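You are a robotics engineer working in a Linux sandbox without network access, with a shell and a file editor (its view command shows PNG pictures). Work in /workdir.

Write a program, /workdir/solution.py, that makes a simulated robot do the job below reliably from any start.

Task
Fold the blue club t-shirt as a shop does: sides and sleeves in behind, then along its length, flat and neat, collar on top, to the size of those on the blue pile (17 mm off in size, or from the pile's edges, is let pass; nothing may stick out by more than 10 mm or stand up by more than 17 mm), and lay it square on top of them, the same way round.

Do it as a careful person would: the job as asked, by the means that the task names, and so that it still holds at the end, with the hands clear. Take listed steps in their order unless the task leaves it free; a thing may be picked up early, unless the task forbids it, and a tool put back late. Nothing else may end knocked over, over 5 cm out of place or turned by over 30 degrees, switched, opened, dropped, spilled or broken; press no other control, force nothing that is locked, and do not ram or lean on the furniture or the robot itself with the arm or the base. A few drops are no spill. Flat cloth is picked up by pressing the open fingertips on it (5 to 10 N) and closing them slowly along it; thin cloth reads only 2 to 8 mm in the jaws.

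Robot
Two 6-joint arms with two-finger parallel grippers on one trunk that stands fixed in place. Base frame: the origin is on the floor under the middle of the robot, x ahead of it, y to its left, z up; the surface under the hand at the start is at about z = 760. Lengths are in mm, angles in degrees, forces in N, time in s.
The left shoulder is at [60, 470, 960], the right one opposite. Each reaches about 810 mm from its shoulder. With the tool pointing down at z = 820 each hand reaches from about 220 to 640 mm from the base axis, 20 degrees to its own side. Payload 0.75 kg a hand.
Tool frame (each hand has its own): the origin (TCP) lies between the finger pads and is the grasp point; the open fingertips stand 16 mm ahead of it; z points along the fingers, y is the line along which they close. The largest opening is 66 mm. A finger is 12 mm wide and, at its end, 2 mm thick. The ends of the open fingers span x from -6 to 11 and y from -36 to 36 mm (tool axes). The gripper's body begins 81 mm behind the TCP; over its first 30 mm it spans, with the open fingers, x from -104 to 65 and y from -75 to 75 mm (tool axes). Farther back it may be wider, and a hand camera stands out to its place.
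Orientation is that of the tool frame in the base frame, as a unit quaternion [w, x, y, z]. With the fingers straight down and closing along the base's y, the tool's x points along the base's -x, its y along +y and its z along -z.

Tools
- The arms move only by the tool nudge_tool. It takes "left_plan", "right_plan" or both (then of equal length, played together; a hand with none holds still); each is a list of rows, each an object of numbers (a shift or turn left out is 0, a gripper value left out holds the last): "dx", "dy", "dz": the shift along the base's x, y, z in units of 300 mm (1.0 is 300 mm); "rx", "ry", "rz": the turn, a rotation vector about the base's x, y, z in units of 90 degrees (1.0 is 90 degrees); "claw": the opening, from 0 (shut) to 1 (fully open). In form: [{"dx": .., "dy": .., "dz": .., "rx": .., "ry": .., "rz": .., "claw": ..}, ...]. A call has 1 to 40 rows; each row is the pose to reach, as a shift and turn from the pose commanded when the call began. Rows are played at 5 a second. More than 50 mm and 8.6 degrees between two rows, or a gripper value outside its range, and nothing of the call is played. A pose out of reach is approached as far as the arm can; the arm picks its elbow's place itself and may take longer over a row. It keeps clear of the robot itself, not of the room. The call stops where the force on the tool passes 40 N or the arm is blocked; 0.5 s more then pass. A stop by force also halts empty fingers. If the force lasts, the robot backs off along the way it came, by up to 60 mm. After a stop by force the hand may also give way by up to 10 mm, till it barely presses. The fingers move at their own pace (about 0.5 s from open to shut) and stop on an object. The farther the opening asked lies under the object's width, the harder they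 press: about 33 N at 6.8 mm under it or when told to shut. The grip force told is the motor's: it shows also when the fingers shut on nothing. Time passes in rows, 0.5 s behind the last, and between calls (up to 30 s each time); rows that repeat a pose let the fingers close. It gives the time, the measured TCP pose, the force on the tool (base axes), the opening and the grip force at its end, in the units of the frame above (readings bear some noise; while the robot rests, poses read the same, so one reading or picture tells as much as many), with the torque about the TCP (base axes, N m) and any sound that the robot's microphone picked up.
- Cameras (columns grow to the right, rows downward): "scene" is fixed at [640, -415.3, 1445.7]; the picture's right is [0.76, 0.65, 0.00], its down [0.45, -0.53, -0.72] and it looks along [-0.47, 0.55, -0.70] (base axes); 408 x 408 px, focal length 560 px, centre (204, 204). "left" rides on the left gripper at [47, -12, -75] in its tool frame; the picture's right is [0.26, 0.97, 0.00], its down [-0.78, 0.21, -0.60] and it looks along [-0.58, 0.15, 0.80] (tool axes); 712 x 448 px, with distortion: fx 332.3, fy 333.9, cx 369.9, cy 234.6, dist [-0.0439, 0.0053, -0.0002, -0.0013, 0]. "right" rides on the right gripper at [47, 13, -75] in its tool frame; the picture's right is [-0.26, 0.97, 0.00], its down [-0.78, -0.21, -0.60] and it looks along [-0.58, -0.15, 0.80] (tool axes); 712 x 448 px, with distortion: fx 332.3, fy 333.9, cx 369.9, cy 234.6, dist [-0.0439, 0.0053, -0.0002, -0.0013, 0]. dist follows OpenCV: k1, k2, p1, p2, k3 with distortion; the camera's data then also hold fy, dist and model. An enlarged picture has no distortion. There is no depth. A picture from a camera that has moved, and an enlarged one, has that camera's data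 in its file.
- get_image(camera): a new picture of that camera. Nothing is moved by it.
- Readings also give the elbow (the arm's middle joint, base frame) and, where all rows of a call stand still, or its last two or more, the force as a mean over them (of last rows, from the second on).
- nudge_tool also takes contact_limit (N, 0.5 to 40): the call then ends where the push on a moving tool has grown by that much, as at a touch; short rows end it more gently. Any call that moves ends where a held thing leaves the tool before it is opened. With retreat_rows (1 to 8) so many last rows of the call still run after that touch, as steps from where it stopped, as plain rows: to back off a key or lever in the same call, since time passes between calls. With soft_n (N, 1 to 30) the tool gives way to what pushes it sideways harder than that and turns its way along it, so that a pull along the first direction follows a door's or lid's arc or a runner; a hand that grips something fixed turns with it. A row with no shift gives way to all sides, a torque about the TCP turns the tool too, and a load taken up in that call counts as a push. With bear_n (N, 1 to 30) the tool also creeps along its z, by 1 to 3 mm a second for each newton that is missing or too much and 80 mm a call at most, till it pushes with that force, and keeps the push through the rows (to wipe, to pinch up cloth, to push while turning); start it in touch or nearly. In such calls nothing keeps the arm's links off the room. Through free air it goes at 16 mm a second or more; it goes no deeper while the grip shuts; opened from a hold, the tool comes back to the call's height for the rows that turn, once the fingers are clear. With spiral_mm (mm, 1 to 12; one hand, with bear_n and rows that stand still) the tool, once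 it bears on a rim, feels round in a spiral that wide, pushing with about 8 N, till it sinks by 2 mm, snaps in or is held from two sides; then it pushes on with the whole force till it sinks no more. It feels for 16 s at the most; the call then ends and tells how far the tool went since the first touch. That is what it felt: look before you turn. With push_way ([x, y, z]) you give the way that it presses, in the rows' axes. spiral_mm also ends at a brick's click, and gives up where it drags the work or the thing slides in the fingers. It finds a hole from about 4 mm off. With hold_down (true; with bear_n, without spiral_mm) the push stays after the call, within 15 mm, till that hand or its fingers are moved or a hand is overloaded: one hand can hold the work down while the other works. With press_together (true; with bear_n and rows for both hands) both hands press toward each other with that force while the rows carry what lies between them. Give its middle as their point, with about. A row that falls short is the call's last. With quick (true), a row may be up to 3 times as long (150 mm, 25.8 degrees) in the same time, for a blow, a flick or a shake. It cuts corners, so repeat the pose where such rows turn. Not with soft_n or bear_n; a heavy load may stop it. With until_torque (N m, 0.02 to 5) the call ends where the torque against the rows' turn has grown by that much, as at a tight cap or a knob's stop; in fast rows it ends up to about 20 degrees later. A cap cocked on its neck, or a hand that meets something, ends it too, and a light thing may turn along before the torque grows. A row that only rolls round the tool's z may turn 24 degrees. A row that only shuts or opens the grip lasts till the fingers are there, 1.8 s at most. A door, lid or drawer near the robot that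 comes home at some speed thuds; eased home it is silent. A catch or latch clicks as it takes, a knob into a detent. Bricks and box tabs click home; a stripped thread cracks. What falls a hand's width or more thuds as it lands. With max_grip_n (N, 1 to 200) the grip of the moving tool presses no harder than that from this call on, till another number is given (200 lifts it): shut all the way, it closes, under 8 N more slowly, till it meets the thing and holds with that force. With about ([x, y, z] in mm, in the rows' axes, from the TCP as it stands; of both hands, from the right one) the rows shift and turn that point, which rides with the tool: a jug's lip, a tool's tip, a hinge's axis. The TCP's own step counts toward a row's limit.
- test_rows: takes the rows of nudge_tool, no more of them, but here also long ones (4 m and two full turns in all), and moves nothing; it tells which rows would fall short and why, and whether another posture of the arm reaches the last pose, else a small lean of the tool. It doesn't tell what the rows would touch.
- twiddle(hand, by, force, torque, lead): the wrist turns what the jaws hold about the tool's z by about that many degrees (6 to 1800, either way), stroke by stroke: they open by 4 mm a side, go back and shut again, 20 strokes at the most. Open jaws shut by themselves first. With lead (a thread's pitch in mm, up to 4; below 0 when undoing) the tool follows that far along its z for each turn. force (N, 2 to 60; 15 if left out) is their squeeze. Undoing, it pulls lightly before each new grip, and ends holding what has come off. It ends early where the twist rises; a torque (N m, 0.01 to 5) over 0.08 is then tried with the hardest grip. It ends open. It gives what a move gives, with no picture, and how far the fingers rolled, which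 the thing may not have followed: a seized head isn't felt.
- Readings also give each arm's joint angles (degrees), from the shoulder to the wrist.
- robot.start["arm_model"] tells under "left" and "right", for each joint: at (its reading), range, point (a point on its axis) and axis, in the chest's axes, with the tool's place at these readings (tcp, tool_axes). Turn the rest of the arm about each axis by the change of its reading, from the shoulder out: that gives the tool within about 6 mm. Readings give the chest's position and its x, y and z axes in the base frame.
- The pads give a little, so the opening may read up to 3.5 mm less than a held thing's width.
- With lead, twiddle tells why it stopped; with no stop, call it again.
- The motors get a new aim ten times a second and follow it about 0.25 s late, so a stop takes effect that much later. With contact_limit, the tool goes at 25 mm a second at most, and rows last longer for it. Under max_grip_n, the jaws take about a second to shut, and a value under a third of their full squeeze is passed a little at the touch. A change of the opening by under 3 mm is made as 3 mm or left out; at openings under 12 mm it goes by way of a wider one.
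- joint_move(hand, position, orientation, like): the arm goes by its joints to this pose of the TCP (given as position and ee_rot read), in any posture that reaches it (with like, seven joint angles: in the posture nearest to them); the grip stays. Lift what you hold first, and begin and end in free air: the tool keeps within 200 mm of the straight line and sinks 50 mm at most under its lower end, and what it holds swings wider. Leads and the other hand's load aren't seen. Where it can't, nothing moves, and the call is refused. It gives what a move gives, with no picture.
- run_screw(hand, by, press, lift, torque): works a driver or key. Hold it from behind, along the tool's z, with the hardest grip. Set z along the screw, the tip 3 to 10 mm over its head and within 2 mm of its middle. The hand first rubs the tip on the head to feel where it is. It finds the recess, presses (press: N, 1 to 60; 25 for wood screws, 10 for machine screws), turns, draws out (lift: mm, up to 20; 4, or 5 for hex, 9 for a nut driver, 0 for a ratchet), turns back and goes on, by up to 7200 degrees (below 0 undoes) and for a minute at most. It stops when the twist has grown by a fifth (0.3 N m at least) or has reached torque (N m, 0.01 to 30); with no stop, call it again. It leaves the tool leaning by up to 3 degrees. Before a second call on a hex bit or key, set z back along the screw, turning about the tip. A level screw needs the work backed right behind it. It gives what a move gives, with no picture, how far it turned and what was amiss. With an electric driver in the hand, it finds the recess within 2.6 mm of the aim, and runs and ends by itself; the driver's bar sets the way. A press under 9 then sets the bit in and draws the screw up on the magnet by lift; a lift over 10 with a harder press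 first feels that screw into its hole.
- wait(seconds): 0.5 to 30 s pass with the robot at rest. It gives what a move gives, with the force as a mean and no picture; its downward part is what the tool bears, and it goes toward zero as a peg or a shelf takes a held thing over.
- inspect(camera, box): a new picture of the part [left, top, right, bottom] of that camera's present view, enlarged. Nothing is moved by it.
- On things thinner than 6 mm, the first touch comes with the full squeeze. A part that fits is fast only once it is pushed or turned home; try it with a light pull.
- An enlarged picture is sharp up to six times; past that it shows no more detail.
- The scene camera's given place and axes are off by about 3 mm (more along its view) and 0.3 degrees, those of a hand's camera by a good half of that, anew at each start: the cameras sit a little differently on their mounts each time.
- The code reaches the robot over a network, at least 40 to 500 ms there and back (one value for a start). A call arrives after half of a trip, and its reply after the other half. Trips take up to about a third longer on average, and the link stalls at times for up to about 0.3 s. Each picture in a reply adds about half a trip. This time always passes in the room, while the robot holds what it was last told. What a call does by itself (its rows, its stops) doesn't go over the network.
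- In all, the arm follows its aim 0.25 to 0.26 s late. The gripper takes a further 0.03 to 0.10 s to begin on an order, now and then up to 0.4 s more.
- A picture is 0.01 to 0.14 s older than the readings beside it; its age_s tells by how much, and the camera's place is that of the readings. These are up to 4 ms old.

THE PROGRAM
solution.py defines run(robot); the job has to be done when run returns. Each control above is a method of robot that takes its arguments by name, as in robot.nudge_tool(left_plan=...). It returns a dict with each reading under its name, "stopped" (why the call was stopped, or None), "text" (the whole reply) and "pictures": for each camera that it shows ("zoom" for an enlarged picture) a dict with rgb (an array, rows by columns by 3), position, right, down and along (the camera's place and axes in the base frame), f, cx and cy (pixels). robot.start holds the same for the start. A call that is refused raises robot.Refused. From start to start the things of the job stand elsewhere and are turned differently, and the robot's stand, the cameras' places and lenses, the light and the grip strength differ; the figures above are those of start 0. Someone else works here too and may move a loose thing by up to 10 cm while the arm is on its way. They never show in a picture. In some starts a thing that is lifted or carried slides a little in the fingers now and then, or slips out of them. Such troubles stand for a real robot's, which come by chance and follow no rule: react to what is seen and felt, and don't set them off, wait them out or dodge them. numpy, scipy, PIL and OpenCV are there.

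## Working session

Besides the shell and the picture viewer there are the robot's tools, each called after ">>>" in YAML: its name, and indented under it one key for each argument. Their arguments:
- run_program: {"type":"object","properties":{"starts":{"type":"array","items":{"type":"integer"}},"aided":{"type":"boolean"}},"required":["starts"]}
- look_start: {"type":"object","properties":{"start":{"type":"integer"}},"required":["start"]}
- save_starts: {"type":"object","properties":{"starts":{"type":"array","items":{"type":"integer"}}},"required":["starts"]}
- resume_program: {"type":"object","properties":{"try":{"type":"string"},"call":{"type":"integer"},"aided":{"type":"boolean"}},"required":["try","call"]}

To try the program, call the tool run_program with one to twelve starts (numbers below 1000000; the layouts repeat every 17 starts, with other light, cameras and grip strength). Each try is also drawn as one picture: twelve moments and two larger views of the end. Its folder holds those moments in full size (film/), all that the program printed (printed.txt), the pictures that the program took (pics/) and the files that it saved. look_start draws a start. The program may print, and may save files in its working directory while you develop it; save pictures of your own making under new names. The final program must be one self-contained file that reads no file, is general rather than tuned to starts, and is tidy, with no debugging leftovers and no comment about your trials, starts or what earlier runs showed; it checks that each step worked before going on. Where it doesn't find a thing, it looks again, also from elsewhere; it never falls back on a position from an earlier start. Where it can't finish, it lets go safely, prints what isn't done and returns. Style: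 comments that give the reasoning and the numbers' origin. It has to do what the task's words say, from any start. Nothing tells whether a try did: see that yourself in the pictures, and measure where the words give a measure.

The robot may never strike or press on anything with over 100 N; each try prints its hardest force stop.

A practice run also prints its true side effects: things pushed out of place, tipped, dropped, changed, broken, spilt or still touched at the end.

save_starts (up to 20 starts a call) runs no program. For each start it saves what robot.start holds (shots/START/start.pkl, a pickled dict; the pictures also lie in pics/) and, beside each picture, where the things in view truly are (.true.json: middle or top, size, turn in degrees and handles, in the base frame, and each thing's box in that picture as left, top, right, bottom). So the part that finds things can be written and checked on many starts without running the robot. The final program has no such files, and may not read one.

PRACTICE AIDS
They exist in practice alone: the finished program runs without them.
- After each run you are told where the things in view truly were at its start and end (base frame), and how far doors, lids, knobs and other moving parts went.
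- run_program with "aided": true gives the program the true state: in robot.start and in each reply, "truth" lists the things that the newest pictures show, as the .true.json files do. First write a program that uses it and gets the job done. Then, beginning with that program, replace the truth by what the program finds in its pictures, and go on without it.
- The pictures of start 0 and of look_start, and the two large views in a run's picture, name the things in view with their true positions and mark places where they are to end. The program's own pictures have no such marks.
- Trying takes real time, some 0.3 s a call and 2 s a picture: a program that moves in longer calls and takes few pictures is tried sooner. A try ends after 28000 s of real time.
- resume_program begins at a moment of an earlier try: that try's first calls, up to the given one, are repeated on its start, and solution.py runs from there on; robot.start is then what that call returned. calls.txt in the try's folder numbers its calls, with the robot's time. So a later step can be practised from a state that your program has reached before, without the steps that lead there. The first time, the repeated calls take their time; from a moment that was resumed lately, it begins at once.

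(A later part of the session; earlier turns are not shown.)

```bash
cd /workdir && sed -n 38,116p src/c_arm.py; cat src/d_sight.py
```

```text
class Pose:
    """Where the fingertips truly are to be, with the tool's axes and the opening in mm."""

    def __init__(self, tip, axes, opening=None):
        self.tip, self.axes, self.opening = np.array(tip, float), axes, opening

    def shifted(self, by, opening=None):
        return Pose(self.tip + by, self.axes, opening)

    def facing(self):
        """The way that a ridge of cloth between the jaws runs, in degrees."""
        return bearing(-across(self.axes[:2, 1]))

    def steps_to(self, other, step, turn):
        angle = np.degrees(norm(rotvec(other.axes @ self.axes.T)))
        return int(np.ceil(max(1, norm(other.tip - self.tip) / step, angle / turn)))

    def toward(self, other, share):
        turn = rot(rotvec(other.axes @ self.axes.T) * share)
        opening = other.opening
        if opening is not None and self.opening is not None:
            opening = self.opening + (opening - self.opening) * share
        return Pose(self.tip + (other.tip - self.tip) * share, turn @ self.axes, opening)


class Arm:
    """One arm's geometry, and the gap between its readings and the truth."""

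    def __init__(self, name, start):
        self.name = name
        model = start["arm_model"][name]
        points = np.array(model["point"]) + start["chest position"]
        self.shoulder = points[1]
        self.upper, self.fore = norm(points[3] - points[1]), norm(points[5] - points[3])
        self.hand = norm(np.array(model["tcp"]) + start["chest position"] - points[5])
        self.most_shoulder, self.most_bend = model["range"][1][1], model["range"][5][1]
        self.sightings = []
        self.moves = 0
        self.pile = None                       # the frame of the one thing that stands in the way
        self.read(start)
        self.aim = Pose(self.tcp, self.axes)   # the robot's aim, as a reading
        self.strain = np.zeros(3)              # where in its play each big joint rests
        self.offset = np.zeros(6)              # the usual gap from reading to aim, play apart
        self.rest = np.zeros(6)                # that gap after the last move

    def read(self, reply):
        w, x, y, z = reply[self.name + "_ee_rot"]
        self.tcp = np.array(reply[self.name + "_position"], float)
        self.axes = Rotation.from_quat([x, y, z, w]).as_matrix()
        self.opening = reply[self.name + "_grip_width"]
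        self.joints = reply[self.name + "_joint angles"]

    def jacobian(self, tcp, axes):
        """How the tool moves and turns with each of the six joints, elbow up."""
        wrist = tcp - axes[:, 2] * self.hand
        out = unit(wrist - self.shoulder)
        span = min(norm(wrist - self.shoulder), self.upper + self.fore - 0.1)
        pitch = unit([-out[1], out[0], 0.0])
        along = (self.upper ** 2 - self.fore ** 2 + span ** 2) / (2 * span)
        elbow = self.shoulder + out * along + np.cross(out, pitch) * np.sqrt(self.upper ** 2 - along ** 2)
        forearm = unit(wrist - elbow)
        bend = np.cross(forearm, axes[:, 2])
        bend = unit(bend * np.sign(bend @ pitch + 0.3 * norm(bend)) + 0.05 * pitch)
        points = np.array([self.shoulder, self.shoulder, elbow, wrist, wrist, wrist])
        directions = np.array([UP, pitch, pitch, forearm, bend, axes[:, 2]])
        return np.vstack([np.cross(directions, tcp - points).T, directions.T])

    def aims_for(self, readings, offset):
        """Aims that bring the tool to these readings: each joint is led on by its play."""
        aims, last = [], self.tcp - self.axes[:, 2] * self.hand
        for pose in readings:
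            jacobian = self.jacobian(pose.tip, pose.axes)[:, :3]
            wrist = pose.tip - pose.axes[:, 2] * self.hand
            levers = jacobian[:3] + np.cross(jacobian[3:].T, wrist - pose.tip).T
            turns = np.linalg.solve(levers.T @ levers + 10.0 ** 2 * np.eye(3), levers.T @ (wrist - last))
            moving = np.abs(turns) * np.linalg.norm(levers, axis=0) > 0.7
            self.strain = np.where(moving, PLAY * np.sign(turns), self.strain)

# ---------------------------------------------------------------- what lies on the table

BLUE = 0.15   # the shirts' blueness is over 0.3 even in shade; that of the cover and the print is under 0.05

# Shapes are in mm: (toward the collar, to the left of that). The pile's were measured on its top shirt.
PILE_TOP = 42.0
PILE_LENGTH, PILE_WIDTH = 222.0, 180.0


def mirrored(half):
    """A whole outline from its left half."""
    half = np.array(half, float)
    return np.vstack([half, half[::-1] * (1, -1)])


PILE_OUTLINE = mirrored([(-110, 70), (-102, 83), (-75, 87), (80, 90), (90, 84), (99, 61), (108, 50), (98, 20)])
PILE_PRINT = mirrored([(-80, 12), (-55, 12), (2, 36)])


def cells_in(polygon):
    mask = np.zeros(GRID_SHAPE, np.uint8)
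    cv2.fillPoly(mask, [np.int32(np.round(to_cells(polygon) * 8))], 1, shift=3)
    return mask > 0


def sample(image, xy):
    """Values of a top view at table points."""
    cells = to_cells(xy)
    return ndimage.map_coordinates(image.astype(np.float32), [cells[..., 1], cells[..., 0]], order=1, mode="nearest")


def depth_in(mask):
    """Distance from the mask's rim in mm, positive inside."""
    inside, outside = (cv2.distanceTransform(m.astype(np.uint8), cv2.DIST_L2, 5) for m in (mask, ~mask))
    return np.where(mask, inside - 0.5, 0.5 - outside) * CELL


def largest_part(mask):
    count, labels, stats, _ = cv2.connectedComponentsWithStats(mask.astype(np.uint8))
    return labels == 1 + np.argmax(stats[1:, cv2.CC_STAT_AREA]) if count > 1 else mask


def along_rim(polygon, spacing=6.0):
    """Evenly spaced points on a polygon."""
    pieces = zip(polygon, np.roll(polygon, -1, 0))
    return np.vstack([np.linspace(a, b, max(1, int(norm(b - a) / spacing)), endpoint=False) for a, b in pieces])


class Frame:
    """A place on the table with a heading in degrees."""

    def __init__(self, origin, angle):
        self.origin, self.angle = np.array(origin, float), float(angle)
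        self.axes = np.array([heading(angle), across(heading(angle))])

    def __call__(self, points):
        return self.origin + np.asarray(points, float) @ self.axes

    def local(self, xy):
        return (np.asarray(xy, float)[..., :2] - self.origin) @ self.axes.T


def search_shape(evidence, polygons, rim):
    """The frame in which a shape (an outline, then its holes) covers most of the evidence (-1 to 1) and
    least of it lies just outside the points of its `rim`; with the share that agrees."""
    coarse = 4
    small = cv2.resize(evidence.astype(np.float32), None, fx=1 / coarse, fy=1 / coarse, interpolation=cv2.INTER_AREA)
    size, middle = CELL * coarse, (polygons[0].min(0) + polygons[0].max(0)) / 2
    half = int(np.linalg.norm(polygons[0] - middle, axis=1).max() / size) + 6
    best = (-np.inf, None)
    for angle in range(0, 360, 4):
        turned = Frame((half, half), angle)
        body, band = np.zeros((2, 2 * half + 1, 2 * half + 1), np.uint8)
        cv2.fillPoly(body, [np.int32(np.round(turned((p - middle) / size)[:, ::-1] * 8)) for p in polygons], 1, shift=3)
        band[tuple(np.int32(np.round(turned((rim - middle) / size))).T)] = 1
        weights = np.float32(np.where(grow(band, 3), 2.0 * body - 1, 0.3 * body))
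        scores = cv2.filter2D(small, -1, weights / np.abs(weights).sum(), borderType=cv2.BORDER_CONSTANT)
        _, score, _, cell = cv2.minMaxLoc(scores)
        if score > best[0]:
            place = Frame(from_cells((np.array(cell) + 0.5) * coarse - 0.5), angle)
            best = (score, Frame(place(-middle), angle))
    return best


def snap(frame, points, mask, seen, scale=3.0):
    """Move a frame till its points lie on the mask's rim; points far from the rim count little."""
    depth, known = depth_in(mask), shrink(seen, 3)

    def moved(x):
        return Frame(frame.origin + x[:2] * 10, frame.angle + x[2] * 3)

    points = points[sample(known, frame(points)) > 0.5]
    if len(points) < 10:
        return frame
    return moved(least_squares(lambda x: sample(depth, moved(x)(points)), np.zeros(3), loss="cauchy",
                               f_scale=scale, diff_step=None, x_scale=1.0, jac="3-point").x)


def table_edge(views):
    """The x at which the red cover begins; the table's edge runs along y."""
    colours, seen = top_view(views)
    colours = colours.astype(np.float32) + 5
    red = (colours[..., 0] > 2 * colours[..., 1]) & (colours[..., 0] > 1.6 * colours[..., 2])
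    middle = np.abs(GRID_XY[0, :, 1] - 150) < 350
    share = red[:, middle].sum(1) / np.maximum(seen[:, middle].sum(1), 50)
    covered = np.flatnonzero(ndimage.minimum_filter1d(share, 15, origin=-7) > 0.04)
    if not len(covered):
        raise Trouble("the table's edge is not in view")
    return float(GRID_XY[covered[0], 0, 0])


def blue_in(views, height):
    """Where the views show blue at this height, and where they show anything."""
    colours, seen = top_view(views, height)
    return (blueness(cv2.GaussianBlur(colours, (0, 0), 0.8)) > BLUE) & seen, seen


def find_pile(views):
    """The frame of the pile's top shirt, by its outline and its print; None if it is not in view."""
    blue, seen = blue_in(views, PILE_TOP - 5)
    score, frame = search_shape(2.0 * blue - seen, [PILE_OUTLINE, PILE_PRINT], np.vstack([along_rim(PILE_OUTLINE), along_rim(PILE_PRINT)]))
    print('DBG pile score', round(score, 2))
    if score < 0.55:
        return None
    solid = ndimage.binary_fill_holes(shrink(grow(blue, 5), 5))
    return snap(frame, along_rim(PILE_OUTLINE), solid, seen)


class Sight:
    """The loose shirt from above: its outline, and its print."""

    def __init__(self, views, pile, height=6.0):
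        self.views, self.height = views, height
        votes = np.zeros(GRID_SHAPE, np.float32)
        self.seen = np.zeros(GRID_SHAPE, bool)
        for view in views:
            colours, seen, coarse = view.from_above(height)
            if pile is not None:
                seen &= ~self.behind(pile, view, height)
            tint = blueness(cv2.GaussianBlur(colours, (0, 0), 0.8))
            # A raised fold hides the cover from one side only, so red that is seen outweighs blue.
            # Grey may be cover, but also print, deep shade or an arm.
            light = colours.max(2)
            blue = tint > BLUE * np.clip(light / 70, 0.35, 1)   # in deep shade all colours fade
            vote = np.where(blue, 1.0, np.where(tint < -0.25, -4.0, -0.9 * (light > 60)))
            votes += seen * vote / np.maximum(coarse, 0.7) ** 3
            self.seen |= seen
        self.blue = grow(shrink(votes > 0, 1), 1)
        # The print is white: gaps of its size within the blue are cloth too.
        self.cloth = ndimage.binary_fill_holes(largest_part(shrink(grow(self.blue, 4), 4)))
        self.area = self.cloth.sum() * CELL ** 2
        self.points = GRID_XY[self.cloth].astype(float)
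        self.depth = depth_in(self.cloth)

    @staticmethod
    def behind(pile, view, height):
        """The cells that the pile hides from a camera; its lower shirt may stand out by 15 mm."""
        corners = pile(mirrored([(-PILE_LENGTH / 2 - 12, PILE_WIDTH / 2 + 15), (PILE_LENGTH / 2 + 15, PILE_WIDTH / 2 + 15)]))
        above = view.place[2] - TABLE_Z
        shadow = view.place[:2] + (corners - view.place[:2]) * (above - height) / (above - PILE_TOP)
        return cells_in(cv2.convexHull(np.float32(np.vstack([corners, shadow])))[:, 0])

    def tip(self, way, inset=15.0):
        """The spot just inside the cloth's farthest end in this direction, and the way that end points."""
        inner = self.points[sample(self.depth, self.points) > 4]
        end = inner[np.argmax(inner @ way)]
        near = self.points[np.linalg.norm(self.points - end, axis=1) < 40]
        out = unit(end - near.mean(0))
        return end - out * (inset - 5), out

    def corner(self, near, out, radius):
        """The cloth's corner that points toward `out`, within `radius` of `near`; None if there is none."""
        inner = self.points[sample(self.depth, self.points) > 3]
        inner = inner[np.linalg.norm(inner - near, axis=1) < radius + 8]
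        corner = inner[np.argmax(inner @ out)] + out * 4 if len(inner) else None
        return corner if len(inner) and norm(corner - near) < radius else None

    def ends(self):
        """The two tips that lie farthest apart, the left one first."""
        hull = cv2.convexHull(np.float32(self.points))[:, 0].astype(float)
        gaps = hull[:, None] - hull
        way = unit(gaps[np.unravel_index(np.argmax(np.linalg.norm(gaps, axis=2)), gaps.shape[:2])])
        way = way * np.sign(way[1] or 1)
        return self.tip(way), self.tip(-way)

    def reach(self, point, way, most=70.0):
        """How far the cloth goes on from a point in this direction; negative if it ends before the point."""
        steps = np.arange(-most, most, 0.5)
        inside = sample(self.depth, point + np.outer(steps, way)) > 0
        return float(steps[np.flatnonzero(inside)[-1]]) if inside.any() else -most

    def agrees(self, view, pile, spot):
        """Whether a closer picture still shows the cloth round this spot where it was."""
        close = Sight([view], pile)
        zone = close.seen & self.seen & (np.linalg.norm(GRID_XY - spot[:2].astype(np.float32), axis=2) < 90)
        wrong = zone & ((close.blue & (self.depth < -14)) | (~close.blue & shrink(self.blue, 8)))
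        return wrong.sum() < 0.12 * zone.sum() + 30


# The shirt as it lies flat, from the middle of its hem; measured on pictures of it.
SHIRT = mirrored([(0, 157), (242, 159), (236, 200), (315, 248), (372, 165), (408, 72), (424, 53), (412, 35)])
SHIRT_PRINT = mirrored([(200, 55), (228, 55), (322, 45)])
SHIRT_LENGTH, SHIRT_SIDE = 424.0, 157.0
SLEEVE_TIP = SHIRT[3]


def cut(polygon, point, away):
    """What is left of a polygon when all beyond `point`, in the direction `away`, is taken off."""
    beyond = (polygon - point) @ np.asarray(away, float)
    kept = []
    for a, b, over_a, over_b in zip(polygon, np.roll(polygon, -1, 0), beyond, np.roll(beyond, -1)):
        if over_a <= 0:
            kept.append(a)
        if over_a * over_b < 0:
            kept.append(a + (b - a) * over_a / (over_a - over_b))
    return np.array(kept)


def between(left, right):
    """The shirt between two lines along it."""
    return cut(cut(SHIRT, (0, left), (0, 1)), (0, right), (0, -1))


class Lie:
    """Where a flat part of the shirt lies. Only its true edges are fitted, unless it is `whole`."""

    def __init__(self, sight, part, whole=False):
        rim = along_rim(part)
        rim = rim[[whole or cv2.pointPolygonTest(np.float32(SHIRT), tuple(point), True) < 1.5 for point in rim]]
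        _, frame = search_shape(2.0 * sight.cloth - sight.seen, [part], rim)
        self.frame = frame = snap(frame, rim, sight.cloth, sight.seen)
        self.misfit = float(np.minimum(np.abs(sample(sight.depth, frame(rim))), 15).mean())
        # Only the front bears a print.
        self.front = (cells_in(frame(SHIRT_PRINT)) & sight.cloth & ~sight.blue).sum() * CELL ** 2 > 200


def flat_side(sight):
    """The lie of a sleeve with its shoulder and the collar, and its side (1 or -1); None if none lies flat."""
    part = np.vstack([SHIRT[1:11], [(380, -60), (330, 10), (260, 110)]])
    lie, side = min(((Lie(sight, part * (1, side)), side) for side in (1, -1)), key=lambda known: known[0].misfit)
    print('DBG side', round(lie.misfit, 1), side, lie.front, round(lie.frame.angle))
    return (lie, side) if lie.misfit < 3.8 else None   # mm; true fits are off by 1 to 3.5, false ones by 4 and more
```

```bash
cd /workdir && cat src/e_cloth.py src/f_fold.py
```

```text
# ---------------------------------------------------------------- handling cloth

# Hand poses (x, y, height, facing, lean) whose pictures together show the whole work place,
# and those that show the pile's side of the table.
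OVER_SHIRT = {"left": (325, 195, 420, -60, 0), "right": (350, -445, 435, 105, -12)}
OVER_PILE = {"left": (290, 400, 420, -15, -4), "right": (374, -300, 400, 10, -8)}


def outlook(places, ahead=0.0):
    return {hand: Pose(at((x + ahead, y), height), tool_axes(facing, lean), JAWS)
            for hand, (x, y, height, facing, lean) in places.items()}


def both(opening):
    return dict.fromkeys(HANDS, opening)


class Bench:
    """The table with the pile on it, and the plain moves of work with cloth."""

    def __init__(self, robot):
        self.rig = rig = Rig(robot)
        pictures = robot.start["pictures"]
        views = [View(pictures["scene"], "scene")] + [rig.view(hand, pictures[hand]) for hand in HANDS]
        for places in (OVER_PILE, OVER_SHIRT):
            rig.go(outlook(places))
            views += [rig.look(hand) for hand in HANDS]
        rig.map = TableMap(views)
        for hand, view in zip(HANDS, views[-2:]):
            rig.arms[hand].note(view)
        self.edge = table_edge(views)
        self.set_pile(find_pile(views[-4:]))
        self.sight = Sight(views[-2:], self.pile)

    def set_pile(self, frame):
        self.pile = frame
        for arm in self.rig.arms.values():
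            arm.pile = frame

    def look(self, hands):
        """Pictures from these hands; what they show of the cover for the first time extends the map."""
        views = [self.rig.look(hand) for hand in hands]
        for view in views:
            if view.located:
                self.rig.map.add(view, only_new=True)
        return views

    def survey(self, height=6.0):
        """Look at the shirt from above with both hands; its widest part is so high."""
        self.rig.go(outlook(OVER_SHIRT, 0.9 * max(0.0, self.edge - 240)))
        self.sight = Sight(self.look(HANDS), self.pile, height)
        return self.sight

    def stances(self, grips, spin=0.0, most=MOST_TURN):
        """Poses for pinches (for each hand a spot, and the way that the ridge is to run) after which the
        wrists can still turn by `spin`; None if they are out of reach."""
        if any(spot is None for spot, _ in grips.values()):
            return None
        turns = (-MOST_TURN - min(spin, 0), most - max(spin, 0))
        return self.rig.stances({hand: (at(spot), ridge, turns) for hand, (spot, ridge) in grips.items()})

    def take(self, choose, openings, least=0.3, height=1.5):
        """Pinch the cloth at the poses that `choose` picks from the sight; a miss is followed by a fresh look."""
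        for miss in range(3):
            poses = choose()
            if poses is None:
                raise Trouble("the cloth is out of reach")
            if self.pinch(poses, openings, height - 2 * miss):
                if all(least < self.rig.arms[hand].opening < 22 for hand in poses):
                    return
                self.let_go(openings)
            self.survey(self.sight.height)
        raise Trouble("the fingers got no hold of the cloth")

    def pinch(self, poses, openings, height):
        """Shut the fingers on the table at these poses, unless a look from close by shows the shirt moved."""
        rig = self.rig
        rig.go({**outlook(OVER_PILE), **{hand: pose.shifted(UP * 75, JAWS) for hand, pose in poses.items()}})
        if not all([self.sight.agrees(rig.look(hand), self.pile, pose.tip) for hand, pose in poses.items()]):
            print('DBG moved')
            return False
        rig.go({hand: pose.shifted(UP * (height + 26), openings[hand]) for hand, pose in poses.items()})
        for above in (20.0, 0.0):
            rig.settle({hand: pose.tip + UP * (height + above) for hand, pose in poses.items()}, tries=1)
        rig.grip(dict.fromkeys(poses, 0.0), **({"max_grip_n": self.squeeze} if self.squeeze else {}))
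        print('DBG pinch', {h: (rig.pose(h).tip - p.tip, rig.arms[h].opening, round(p.facing()), round(np.degrees(np.arccos(min(1, -p.axes[2, 2]))))) for h, p in poses.items()})
        return True

    def check_hold(self, hands):
        for hand in hands:
            if self.rig.arms[hand].opening < 0.2:   # empty jaws read 0, two layers of cloth about 2
                raise Trouble("the cloth has slipped from the %s hand" % hand)

    def let_go(self, openings, onward=None):
        """Open the fingers and lift them. At the end of a fold the hands move `onward` as they open, so
        that the rear fingers don't push the fold back but stroke the pinched ends flat."""
        rig = self.rig
        if onward is None or self.sweep is None:
            rig.grip(openings)
        else:
            rig.grip(dict.fromkeys(openings, 13.0))
            rig.go(*({hand: rig.pose(hand).shifted(np.r_[onward * (opening / 2 - 6 + more), 0.2 * more + 1], opening)
                      for hand, opening in openings.items()} for more in (0, self.sweep)), step=9, fine=True)
        rig.go({hand: rig.pose(hand).shifted(UP * 90) for hand in openings})

    def put_down(self):
        """After a mishap: lower whatever the hands still hold onto the free part of the table, and let go."""
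        arms = self.rig.arms
        holding = [hand for hand in HANDS if 0.2 <= arms[hand].opening < 22]
        try:
            tips = {hand: self.rig.pose(hand).tip for hand in holding}
            if holding and max(tip[2] for tip in tips.values()) > TABLE_Z + 40:
                middle = np.mean(list(tips.values()), 0)
                shift = np.array([self.edge + 150, min(middle[1], -80.0), middle[2]]) - middle
                self.rig.go(*({hand: arms[hand].upright(np.r_[(tip + shift)[:2], z]) for hand, tip in tips.items()}
                              for z in (max(middle[2], TABLE_Z + 200), TABLE_Z + 35)), linked=True)
        finally:
            self.let_go(both(40.0))

    def lay_line(self, start, end):
        """Hang the shirt from the right hand and lay it in a line: its farthest corner comes to lie free."""
        rig = self.rig
        lifted = rig.pose("right").shifted(UP * 100)
        rig.go({"right": lifted}, {"right": Pose(at(start, 540), tool_axes(5))}, stay=3)
        self.check_hold(["right"])
        rig.go(*({"right": Pose(tip, tool_axes(5))} for tip in (at(start, 510), at(end + unit(start - end) * 60, 30), at(end, 18))))
        self.let_go({"right": 30.0})


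class Hold:
    """The shirt in both hands. Moves are given in a frame that goes with the shirt, and the wrists turn with it.

    A place is (frame, d, n, height); each of the last three is one number, or one for each hand.
    """

    def __init__(self, bench, frame):
        self.bench, self.rig, self.angle = bench, bench.rig, frame.angle
        poses = [self.rig.pose(hand) for hand in HANDS]
        self.d, self.n = frame.local([pose.tip for pose in poses]).T
        straights = [bearing(pose.tip - self.rig.arms[hand].shoulder) for hand, pose in zip(HANDS, poses)]
        self.facings = [straight + wrap(pose.facing() - straight) for straight, pose in zip(straights, poses)]

    def grips(self, frame, *place):
        """For each hand: the hand's name, its arm, where its fingertips are, and its turn."""
        for hand, facing, d, n, height in zip(HANDS, self.facings, *(np.broadcast_to(value, 2) for value in place)):
            arm, tip = self.rig.arms[hand], at(frame((d, n)), height)
            turn = facing + wrap(frame.angle - self.angle) - bearing(tip - arm.shoulder)
            yield hand, arm, tip, np.clip(turn, -MOST_TURN, MOST_TURN)

    def poses(self, *place):
        return {hand: arm.upright(tip, None, turn) for hand, arm, tip, turn in self.grips(*place)}

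    def move(self, *places, **options):
        self.rig.go(*(self.poses(*place) for place in places), linked=True, **options)
        self.bench.check_hold(HANDS)

    def lower(self, *places, step=18.0):
        """The same, slowly, and ending just at the last place with the fingertips level if they can be."""
        last = self.rig.stances({hand: (tip, bearing(tip - arm.shoulder) + turn, np.clip((turn - 30, turn + 30), -MOST_TURN, MOST_TURN))
                                 for hand, arm, tip, turn in self.grips(*places[-1])}) or self.poses(*places[-1])
        self.rig.go(*(self.poses(*place) for place in places[:-1]), last, linked=True, step=step)
        self.rig.settle({hand: pose.tip for hand, pose in last.items()}, 2.5, 1)
        print('DBG lowered', {h: (self.rig.pose(h).tip - p.tip, self.rig.arms[h].opening, round(p.facing()), round(np.degrees(np.arccos(min(1, -p.axes[2, 2]))))) for h, p in last.items()})
        self.bench.check_hold(HANDS)


# ---------------------------------------------------------------- spreading and folding

HALF_WIDTH = 92.0
PACKET_LENGTH = 222.0
HEM_PINCH, SHOULDER = np.array([12.0, 149.0]), np.array([361.0, 158.0])
DOWN_SLEEVE = unit(SLEEVE_TIP - SHIRT[4])


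class Folder(Bench):

    def left_bound(self):
        """The y up to which the shirt and the left hand may go without touching the pile."""
        return min(self.pile(PILE_OUTLINE)[:, 1].min() - 55, 60.0)

    def line_out(self, pick):
        """Lay the shirt in a line to the right, from the first tip that `pick` names and the right hand reaches."""
        def choose():
            return next(filter(None, (self.stances({"right": (spot, bearing(out))}) for spot, out in pick())), None)

        self.take(choose, {"right": 42.0})
        self.lay_line(np.array([self.edge + 150, 15.0]), np.array([self.edge + 170, -505.0]))
        self.survey()

    def line_ends(self):
        return self.stances({hand: (spot, bearing(out)) for hand, (spot, out) in zip(HANDS, self.sight.ends())})

    def diagonal(self):
        """A shirt that was laid by both sleeves has its hem flat and far: the poses that take the hem's
        left corner, or the side as near to it as the arm reaches, and the right sleeve. Else None."""
        lie = Lie(self.sight, cut(SHIRT, (200, 0), (1, 0)))
        print('DBG T', round(lie.misfit, 1), round(lie.frame.angle))
        if lie.misfit > 4.5 or abs(wrap(lie.frame.angle - 180)) > 30:
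            return None
        tip, out = self.sight.tip(heading(-110))
        spots = (lie.frame((d, -HEM_PINCH[1] + 4)) for d in np.arange(HEM_PINCH[0], 150, 8))
        return next(filter(None, (self.stances({"left": (spot, -40), "right": (tip, bearing(out))}, 40) for spot in spots)), None)

    def open_out(self, choose):
        """Take the shirt by two far tips and lay it toward the robot: a sleeve comes to lie flat on the far side."""
        self.take(choose, both(36.0))
        left, right = (self.rig.pose(hand).tip[:2] for hand in HANDS)
        lying, laid = Frame(left, bearing(right - left)), Frame((max(self.edge + 20, 270.0), self.left_bound()), -90)
        hold = Hold(self, lying)
        d = hold.d
        hold.move((lying, d, 0, 70), (laid, d, 365, 370), stay=3)
        hold.move((laid, d, 365, 345), (laid, d, 30, 32), (laid, d, 0, 20), step=30)
        self.let_go(both(30.0))
        self.survey()

    def hem_spot(self, frame, side, radius):
        """Where to pinch the hem's corner on this side; None if it isn't within `radius` of its place."""
        corner = np.array([0, SHIRT_SIDE])
        found = self.sight.corner(frame(corner * (1, side)), unit((-1, side)) @ frame.axes, radius)
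        return None if found is None else found + ((HEM_PINCH - corner) * (1, side)) @ frame.axes

    def far_side(self):
        """The lie of a far side that is flat, with its hem on the left, and the poses that take it; else None."""
        lie, side = flat_side(self.sight) or (None, 0)
        if side == 1 and abs(wrap(lie.frame.angle + 90)) < 75:
            frame = lie.frame
            poses = self.stances({"left": (self.hem_spot(frame, 1, 120), frame.angle),
                                  "right": (frame(SHOULDER + DOWN_SLEEVE * self.gather / 2), frame.angle + bearing(DOWN_SLEEVE) - 90)}, wrap(-90 - frame.angle))
            return poses and (lie, poses)
        return None

    def turn_over(self):
        """Hang the shirt by the hem's corner and the shoulder of its far side and lay it toward the robot.

        If it comes to lie on its face, that side is folded over at once, and True is returned.
        """
        lies = []

        def choose():
            lie, poses = self.far_side() or (None, None)
            lies.append(lie)
            return poses

        openings = {"left": 34.0, "right": self.gather}
        self.take(choose, openings)
        lying, fold = lies[-1].frame, lies[-1].front
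        laid = Frame((max(self.edge + 117, 390.0), 5.0) if fold else (max(self.edge + 140, 400.0), min(self.left_bound(), 40.0)), -90)
        hold = Hold(self, lying)
        d = HEM_PINCH[0] + np.array([0, min(SHOULDER[0] - HEM_PINCH[0] + 3, np.ptp(hold.d) + 40)])
        print('DBG side hold', hold.d, hold.n, d)
        middle = Frame((lying((0, SHIRT_SIDE)) + laid((0, 215))) / 2, -90 + wrap(lying.angle + 90) / 2)
        drop = np.array([0, 24])
        hold.move((lying, hold.d, hold.n - drop, 60), (middle, d, 0, 250 + drop), (laid, d, (215, 270), 405 + drop), stay=3)
        lay = (laid, d, (215, 270), 385 + drop), (laid, d, 185, 288 + drop), (laid, d, -70, 65 + drop)
        if fold:
            hold.move(*lay, (laid, d, (-122, -140), (40, 55)), step=25)
            hold.lower(*((laid, d, n, height) for n, height in (((-92, -88), (42, 62)), ((-68, -35), (32, 50)), ((-54, 0), (20, 34)), ((-50, -4), (10, 13)))))
            dbg_hang(self, 'over', at(laid((200, 0)), 30), 240)
        else:
            hold.move(*lay, (laid, d, -135 - drop, 20), step=25)
        self.let_go(openings)
        self.survey()
        return fold

    def near_fold(self, frame):
        """How far from the shirt's middle the near fold lies, at the hem and at the sleeve's tip, and how crooked it is."""
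        ds = np.arange(20.0, 380, 10)
        widths = np.array([self.sight.reach(frame((d, -HALF_WIDTH)), -frame.axes[1], 45) + HALF_WIDTH for d in ds])
        line = np.polyfit(ds, widths, 1)
        return np.polyval(line, (HEM_PINCH[0], SLEEVE_TIP[0])), np.abs(widths - np.polyval(line, ds)).max()

    def half_folded(self):
        """The lie of the shirt on its face with a neat near fold; None if it lies otherwise."""
        lie = Lie(self.sight, cut(SHIRT, (0, -70), (0, -1)))
        widths, crooked = self.near_fold(lie.frame)
        print('DBG half', round(lie.misfit, 1), lie.front, lie.frame.origin, round(lie.frame.angle), widths, round(crooked))
        neat = lie.misfit < 4.3 and np.abs(widths - (82, 88)).max() < 20 and crooked < 12
        return lie if neat and not lie.front else None

    def loose_tips(self):
        """The tip that stands off from the line last held, as hanging from that one unrolls the rest; then others."""
        sight = self.sight
        (left, _), (right, _) = sight.ends()
        way = across(unit(left - right))
        off = (sight.points - left) @ way
        return [sight.tip(way * np.sign(off.max() + off.min()))] + self.right_tips()

    def right_tips(self):
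        return [self.sight.tip(heading(way), 18) for way in (-90, -135, 180)]

    def sleeve_tips(self):
        """The tip of a sleeve that lies flat, if there is one."""
        lie, side = flat_side(self.sight) or (None, 0)
        return [(lie.frame((SLEEVE_TIP - (3, 14)) * (1, side)), np.array([0, side]) @ lie.frame.axes)] if lie else []

    def spread(self):
        """Work the heap open till it lies face down with its near side folded in."""
        for round in range(12):
            if _LOG['clock'] > self.patience: break
            _LOG['round'] = tag = _LOG.get('round', -1) + 1
            try:
                if self.far_side():
                    done = self.turn_over() and self.half_folded()
                    snapshot(self, 'b%d_turn' % tag)
                    if done:
                        return
                    continue
                if self.diagonal():
                    self.open_out(self.diagonal)
                    snapshot(self, 'b%d_diag' % tag)
                    continue
                if self.sleeve_tips():
                    self.line_out(lambda: self.sleeve_tips() + self.right_tips())
                else:
                    self.line_out(self.loose_tips if tag else self.right_tips)
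                    snapshot(self, 'b%d_first' % tag, state=False)
                    self.line_out(lambda: self.sight.ends())
                snapshot(self, 'b%d_line' % tag, state=False)
                self.open_out(self.line_ends)
                snapshot(self, 'b%d_open' % tag)
            except Trouble as trouble:
                print('TROUBLE', trouble)
                self.put_down()
                self.survey()
                snapshot(self, 'b%d_trouble' % tag, state=False)
        raise Trouble("the shirt could not be spread out")

    def fold_far(self):
        """Roll the far side over, low, by the hem's corner and the sleeve's tip, till the strip is as wide as the pile."""
        frames = []

        def choose():
            lie = self.half_folded()
            if lie is None:
                raise Trouble("the near fold has come undone")
            frame = lie.frame
            frames.append(frame)
            tip = self.sight.corner(frame(SLEEVE_TIP), unit((0.2, 1)) @ frame.axes, 32)
            return self.stances({"left": (self.hem_spot(frame, 1, 32), frame.angle),
                                 "right": (None if tip is None else tip + (-5, -self.cuff) @ frame.axes, frame.angle)})

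        self.take(choose, both(32.0))
        frame = frames[-1]
        hold = Hold(self, frame)
        d, fold = hold.d + (-1, 4), np.array([165, 180]) - self.near_fold(frame)[0] + (14, 19)
        print('DBG far', 'hold', hold.d, hold.n, 'fold', fold)
        flap = hold.n - fold
        hold.lower(*((frame, d, fold + flap * share, height) for share, height in
                     ((0.9, (20, 30)), (0.45, (36, 65)), (0, (42, 78)), (-0.55, (32, 58)), (-1, (10, 19)))))
        self.let_go(both(32.0), -frame.axes[1])
        self.survey(8.0)

    def sides(self, frame, ds):
        """The n of the folded shirt's two sides at each d: the right one, then the left one."""
        return np.array([[side * (self.sight.reach(frame((d, side * 85)), frame.axes[1] * side, 50) + 85) for side in (-1, 1)] for d in ds])

    def end(self, frame, d, way, ns):
        """The d of the folded shirt's end near `d` at each n; `way` is 1 toward the collar, else -1."""
        return np.array([d + way * self.sight.reach(frame((d, n)), frame.axes[0] * way, 55) for n in ns])

    def centred(self, frame, ds):
        """The frame moved onto the line midway between the sides."""
        slope, offset = np.polyfit(ds, self.sides(frame, ds).mean(1), 1)
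        return Frame(frame((0, offset)), frame.angle + np.degrees(slope))

    def strip(self):
        """The frame of the shirt with both sides folded in, from the middle of its hem; its collar is on the right."""
        frame = Lie(self.sight, between(86, -86), whole=True).frame
        frame = frame if abs(wrap(frame.angle + 90)) < 90 else Frame(frame((SHIRT_LENGTH - 10, 0)), frame.angle + 180)
        ds = np.arange(20, 381, 20)
        frame = self.centred(frame, ds)
        sides, ns = self.sides(frame, ds), np.arange(-60, 61, 10)
        print('DBG strip', frame.origin, round(frame.angle), 'widths', np.ptp(sides, axis=1)[::3], 'hem', self.end(frame, 0, -1, ns)[::3],
              'collar', self.end(frame, 410, 1, np.arange(-75, 76, 15)))
        if np.abs(sides).max() > 103 or np.abs(sides[ds > 200]).min() < 70:
            raise Trouble("the sides are not folded in straight")
        return frame

    def fold_hem(self):
        """Lift the hem, draw the strip toward the middle of the table by it, and lay the hem on the shoulders."""
        frames = []

        def choose():
            frame = self.strip()
            frames.append(frame)
            ns = self.sides(frame, (15, 25, 35)).mean(0) + (14, -14)
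            return self.stances({hand: (frame((d + 12, n)), frame.angle + 90) for hand, d, n in zip(HANDS, self.end(frame, 0, -1, ns), ns)})

        self.take(choose, both(self.hem_bite), 1.2)
        lying, ns, ds = frames[-1], np.arange(-75.0, 76, 5), np.arange(320.0, 385, 4)
        ends = self.end(lying, 410, 1, ns)
        shoulders, top = np.vstack([np.c_[ends, ns]] + [np.c_[ds, side] for side in self.sides(lying, ds).T]), ends.mean()
        hold = Hold(self, lying)
        # The pinch that lies farther in has less cloth below it; both must pull alike, or the strip swerves.
        n, ahead = hold.n + (-2, 2), hold.d - hold.d.mean()
        laid = Frame(lying((lying((top, 0))[1] + 188, 0)), lying.angle)
        print('DBG hem', 'hold', hold.d, hold.n, 'laid', laid.origin, laid.angle, 'top', top)
        hold.move((lying, hold.d, n, 45), (lying, ahead - 25, n, 120), (laid, 92 + 0.7 * ahead, n, 190 - 0.7 * ahead), step=22, stay=1)
        hold.move(*((laid, d, n, height - 0.7 * ahead) for d, height in ((125, 178), (200, 150), (280, 110))), step=22)
        views = self.look(HANDS)
        dump_views('hemmid', views, laid=(laid.origin, laid.angle), edge=self.edge, shoulders=shoulders)
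        laid = self.slid(laid, shoulders, views)
        land = top - self.gap - 28 - ahead / 2
        hold.lower((laid, land - 25, n, 60), (laid, land, n, 22), step=22)
        self.let_go(both(self.hem_bite), laid.axes[0])
        self.survey(8.0)

    def slid(self, frame, outline, views):
        """The frame moved to where these views show the outline, which is that of an end toward the collar."""
        blue, seen = blue_in(views, 5.0)
        depth, known = depth_in(shrink(grow(blue, 2), 2)), shrink(seen, 3)
        shifts = np.mgrid[-45:46:1.5, -45:46:3].reshape(2, -1).T
        points = frame(outline + shifts[:, None])
        off = np.where(sample(known, points) > 0.5, np.minimum(np.abs(sample(depth, points)), 8), 4).mean(1)
        best = np.argmin(off + 0.02 * np.abs(shifts[:, 1]))
        print('DBG slid', shifts[best], off[best])
        return Frame(frame(shifts[best]), frame.angle)

    def packet(self):
        """The frame of the folded shirt, from the middle of its fold toward the collar, and its length."""
        box = mirrored([(0, 90), (PACKET_LENGTH - 10, 90)])
        frame = Lie(self.sight, box, whole=True).frame
        frame = Frame(frame(box.mean(0)), -90 + wrap(2 * (frame.angle + 90)) / 2)
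        ds, ns = np.arange(-80, 71, 10), np.arange(-60, 61, 10)
        frame = self.centred(frame, ds)
        fold, collar, sides = self.end(frame, -110, -1, ns), self.end(frame, 110, 1, ns), self.sides(frame, ds)
        print('DBG packet', frame.origin, round(frame.angle), 'width', np.ptp(sides, axis=1)[::3], 'fold', fold[::3], 'collar', collar)
        length = collar.max() - fold.mean()
        if not 200 < length < 255 or np.abs(sides).max() > 105:
            raise Trouble("the folded shirt is not of the pile's size")
        return Frame(frame((fold.mean(), 0)), frame.angle), length
```

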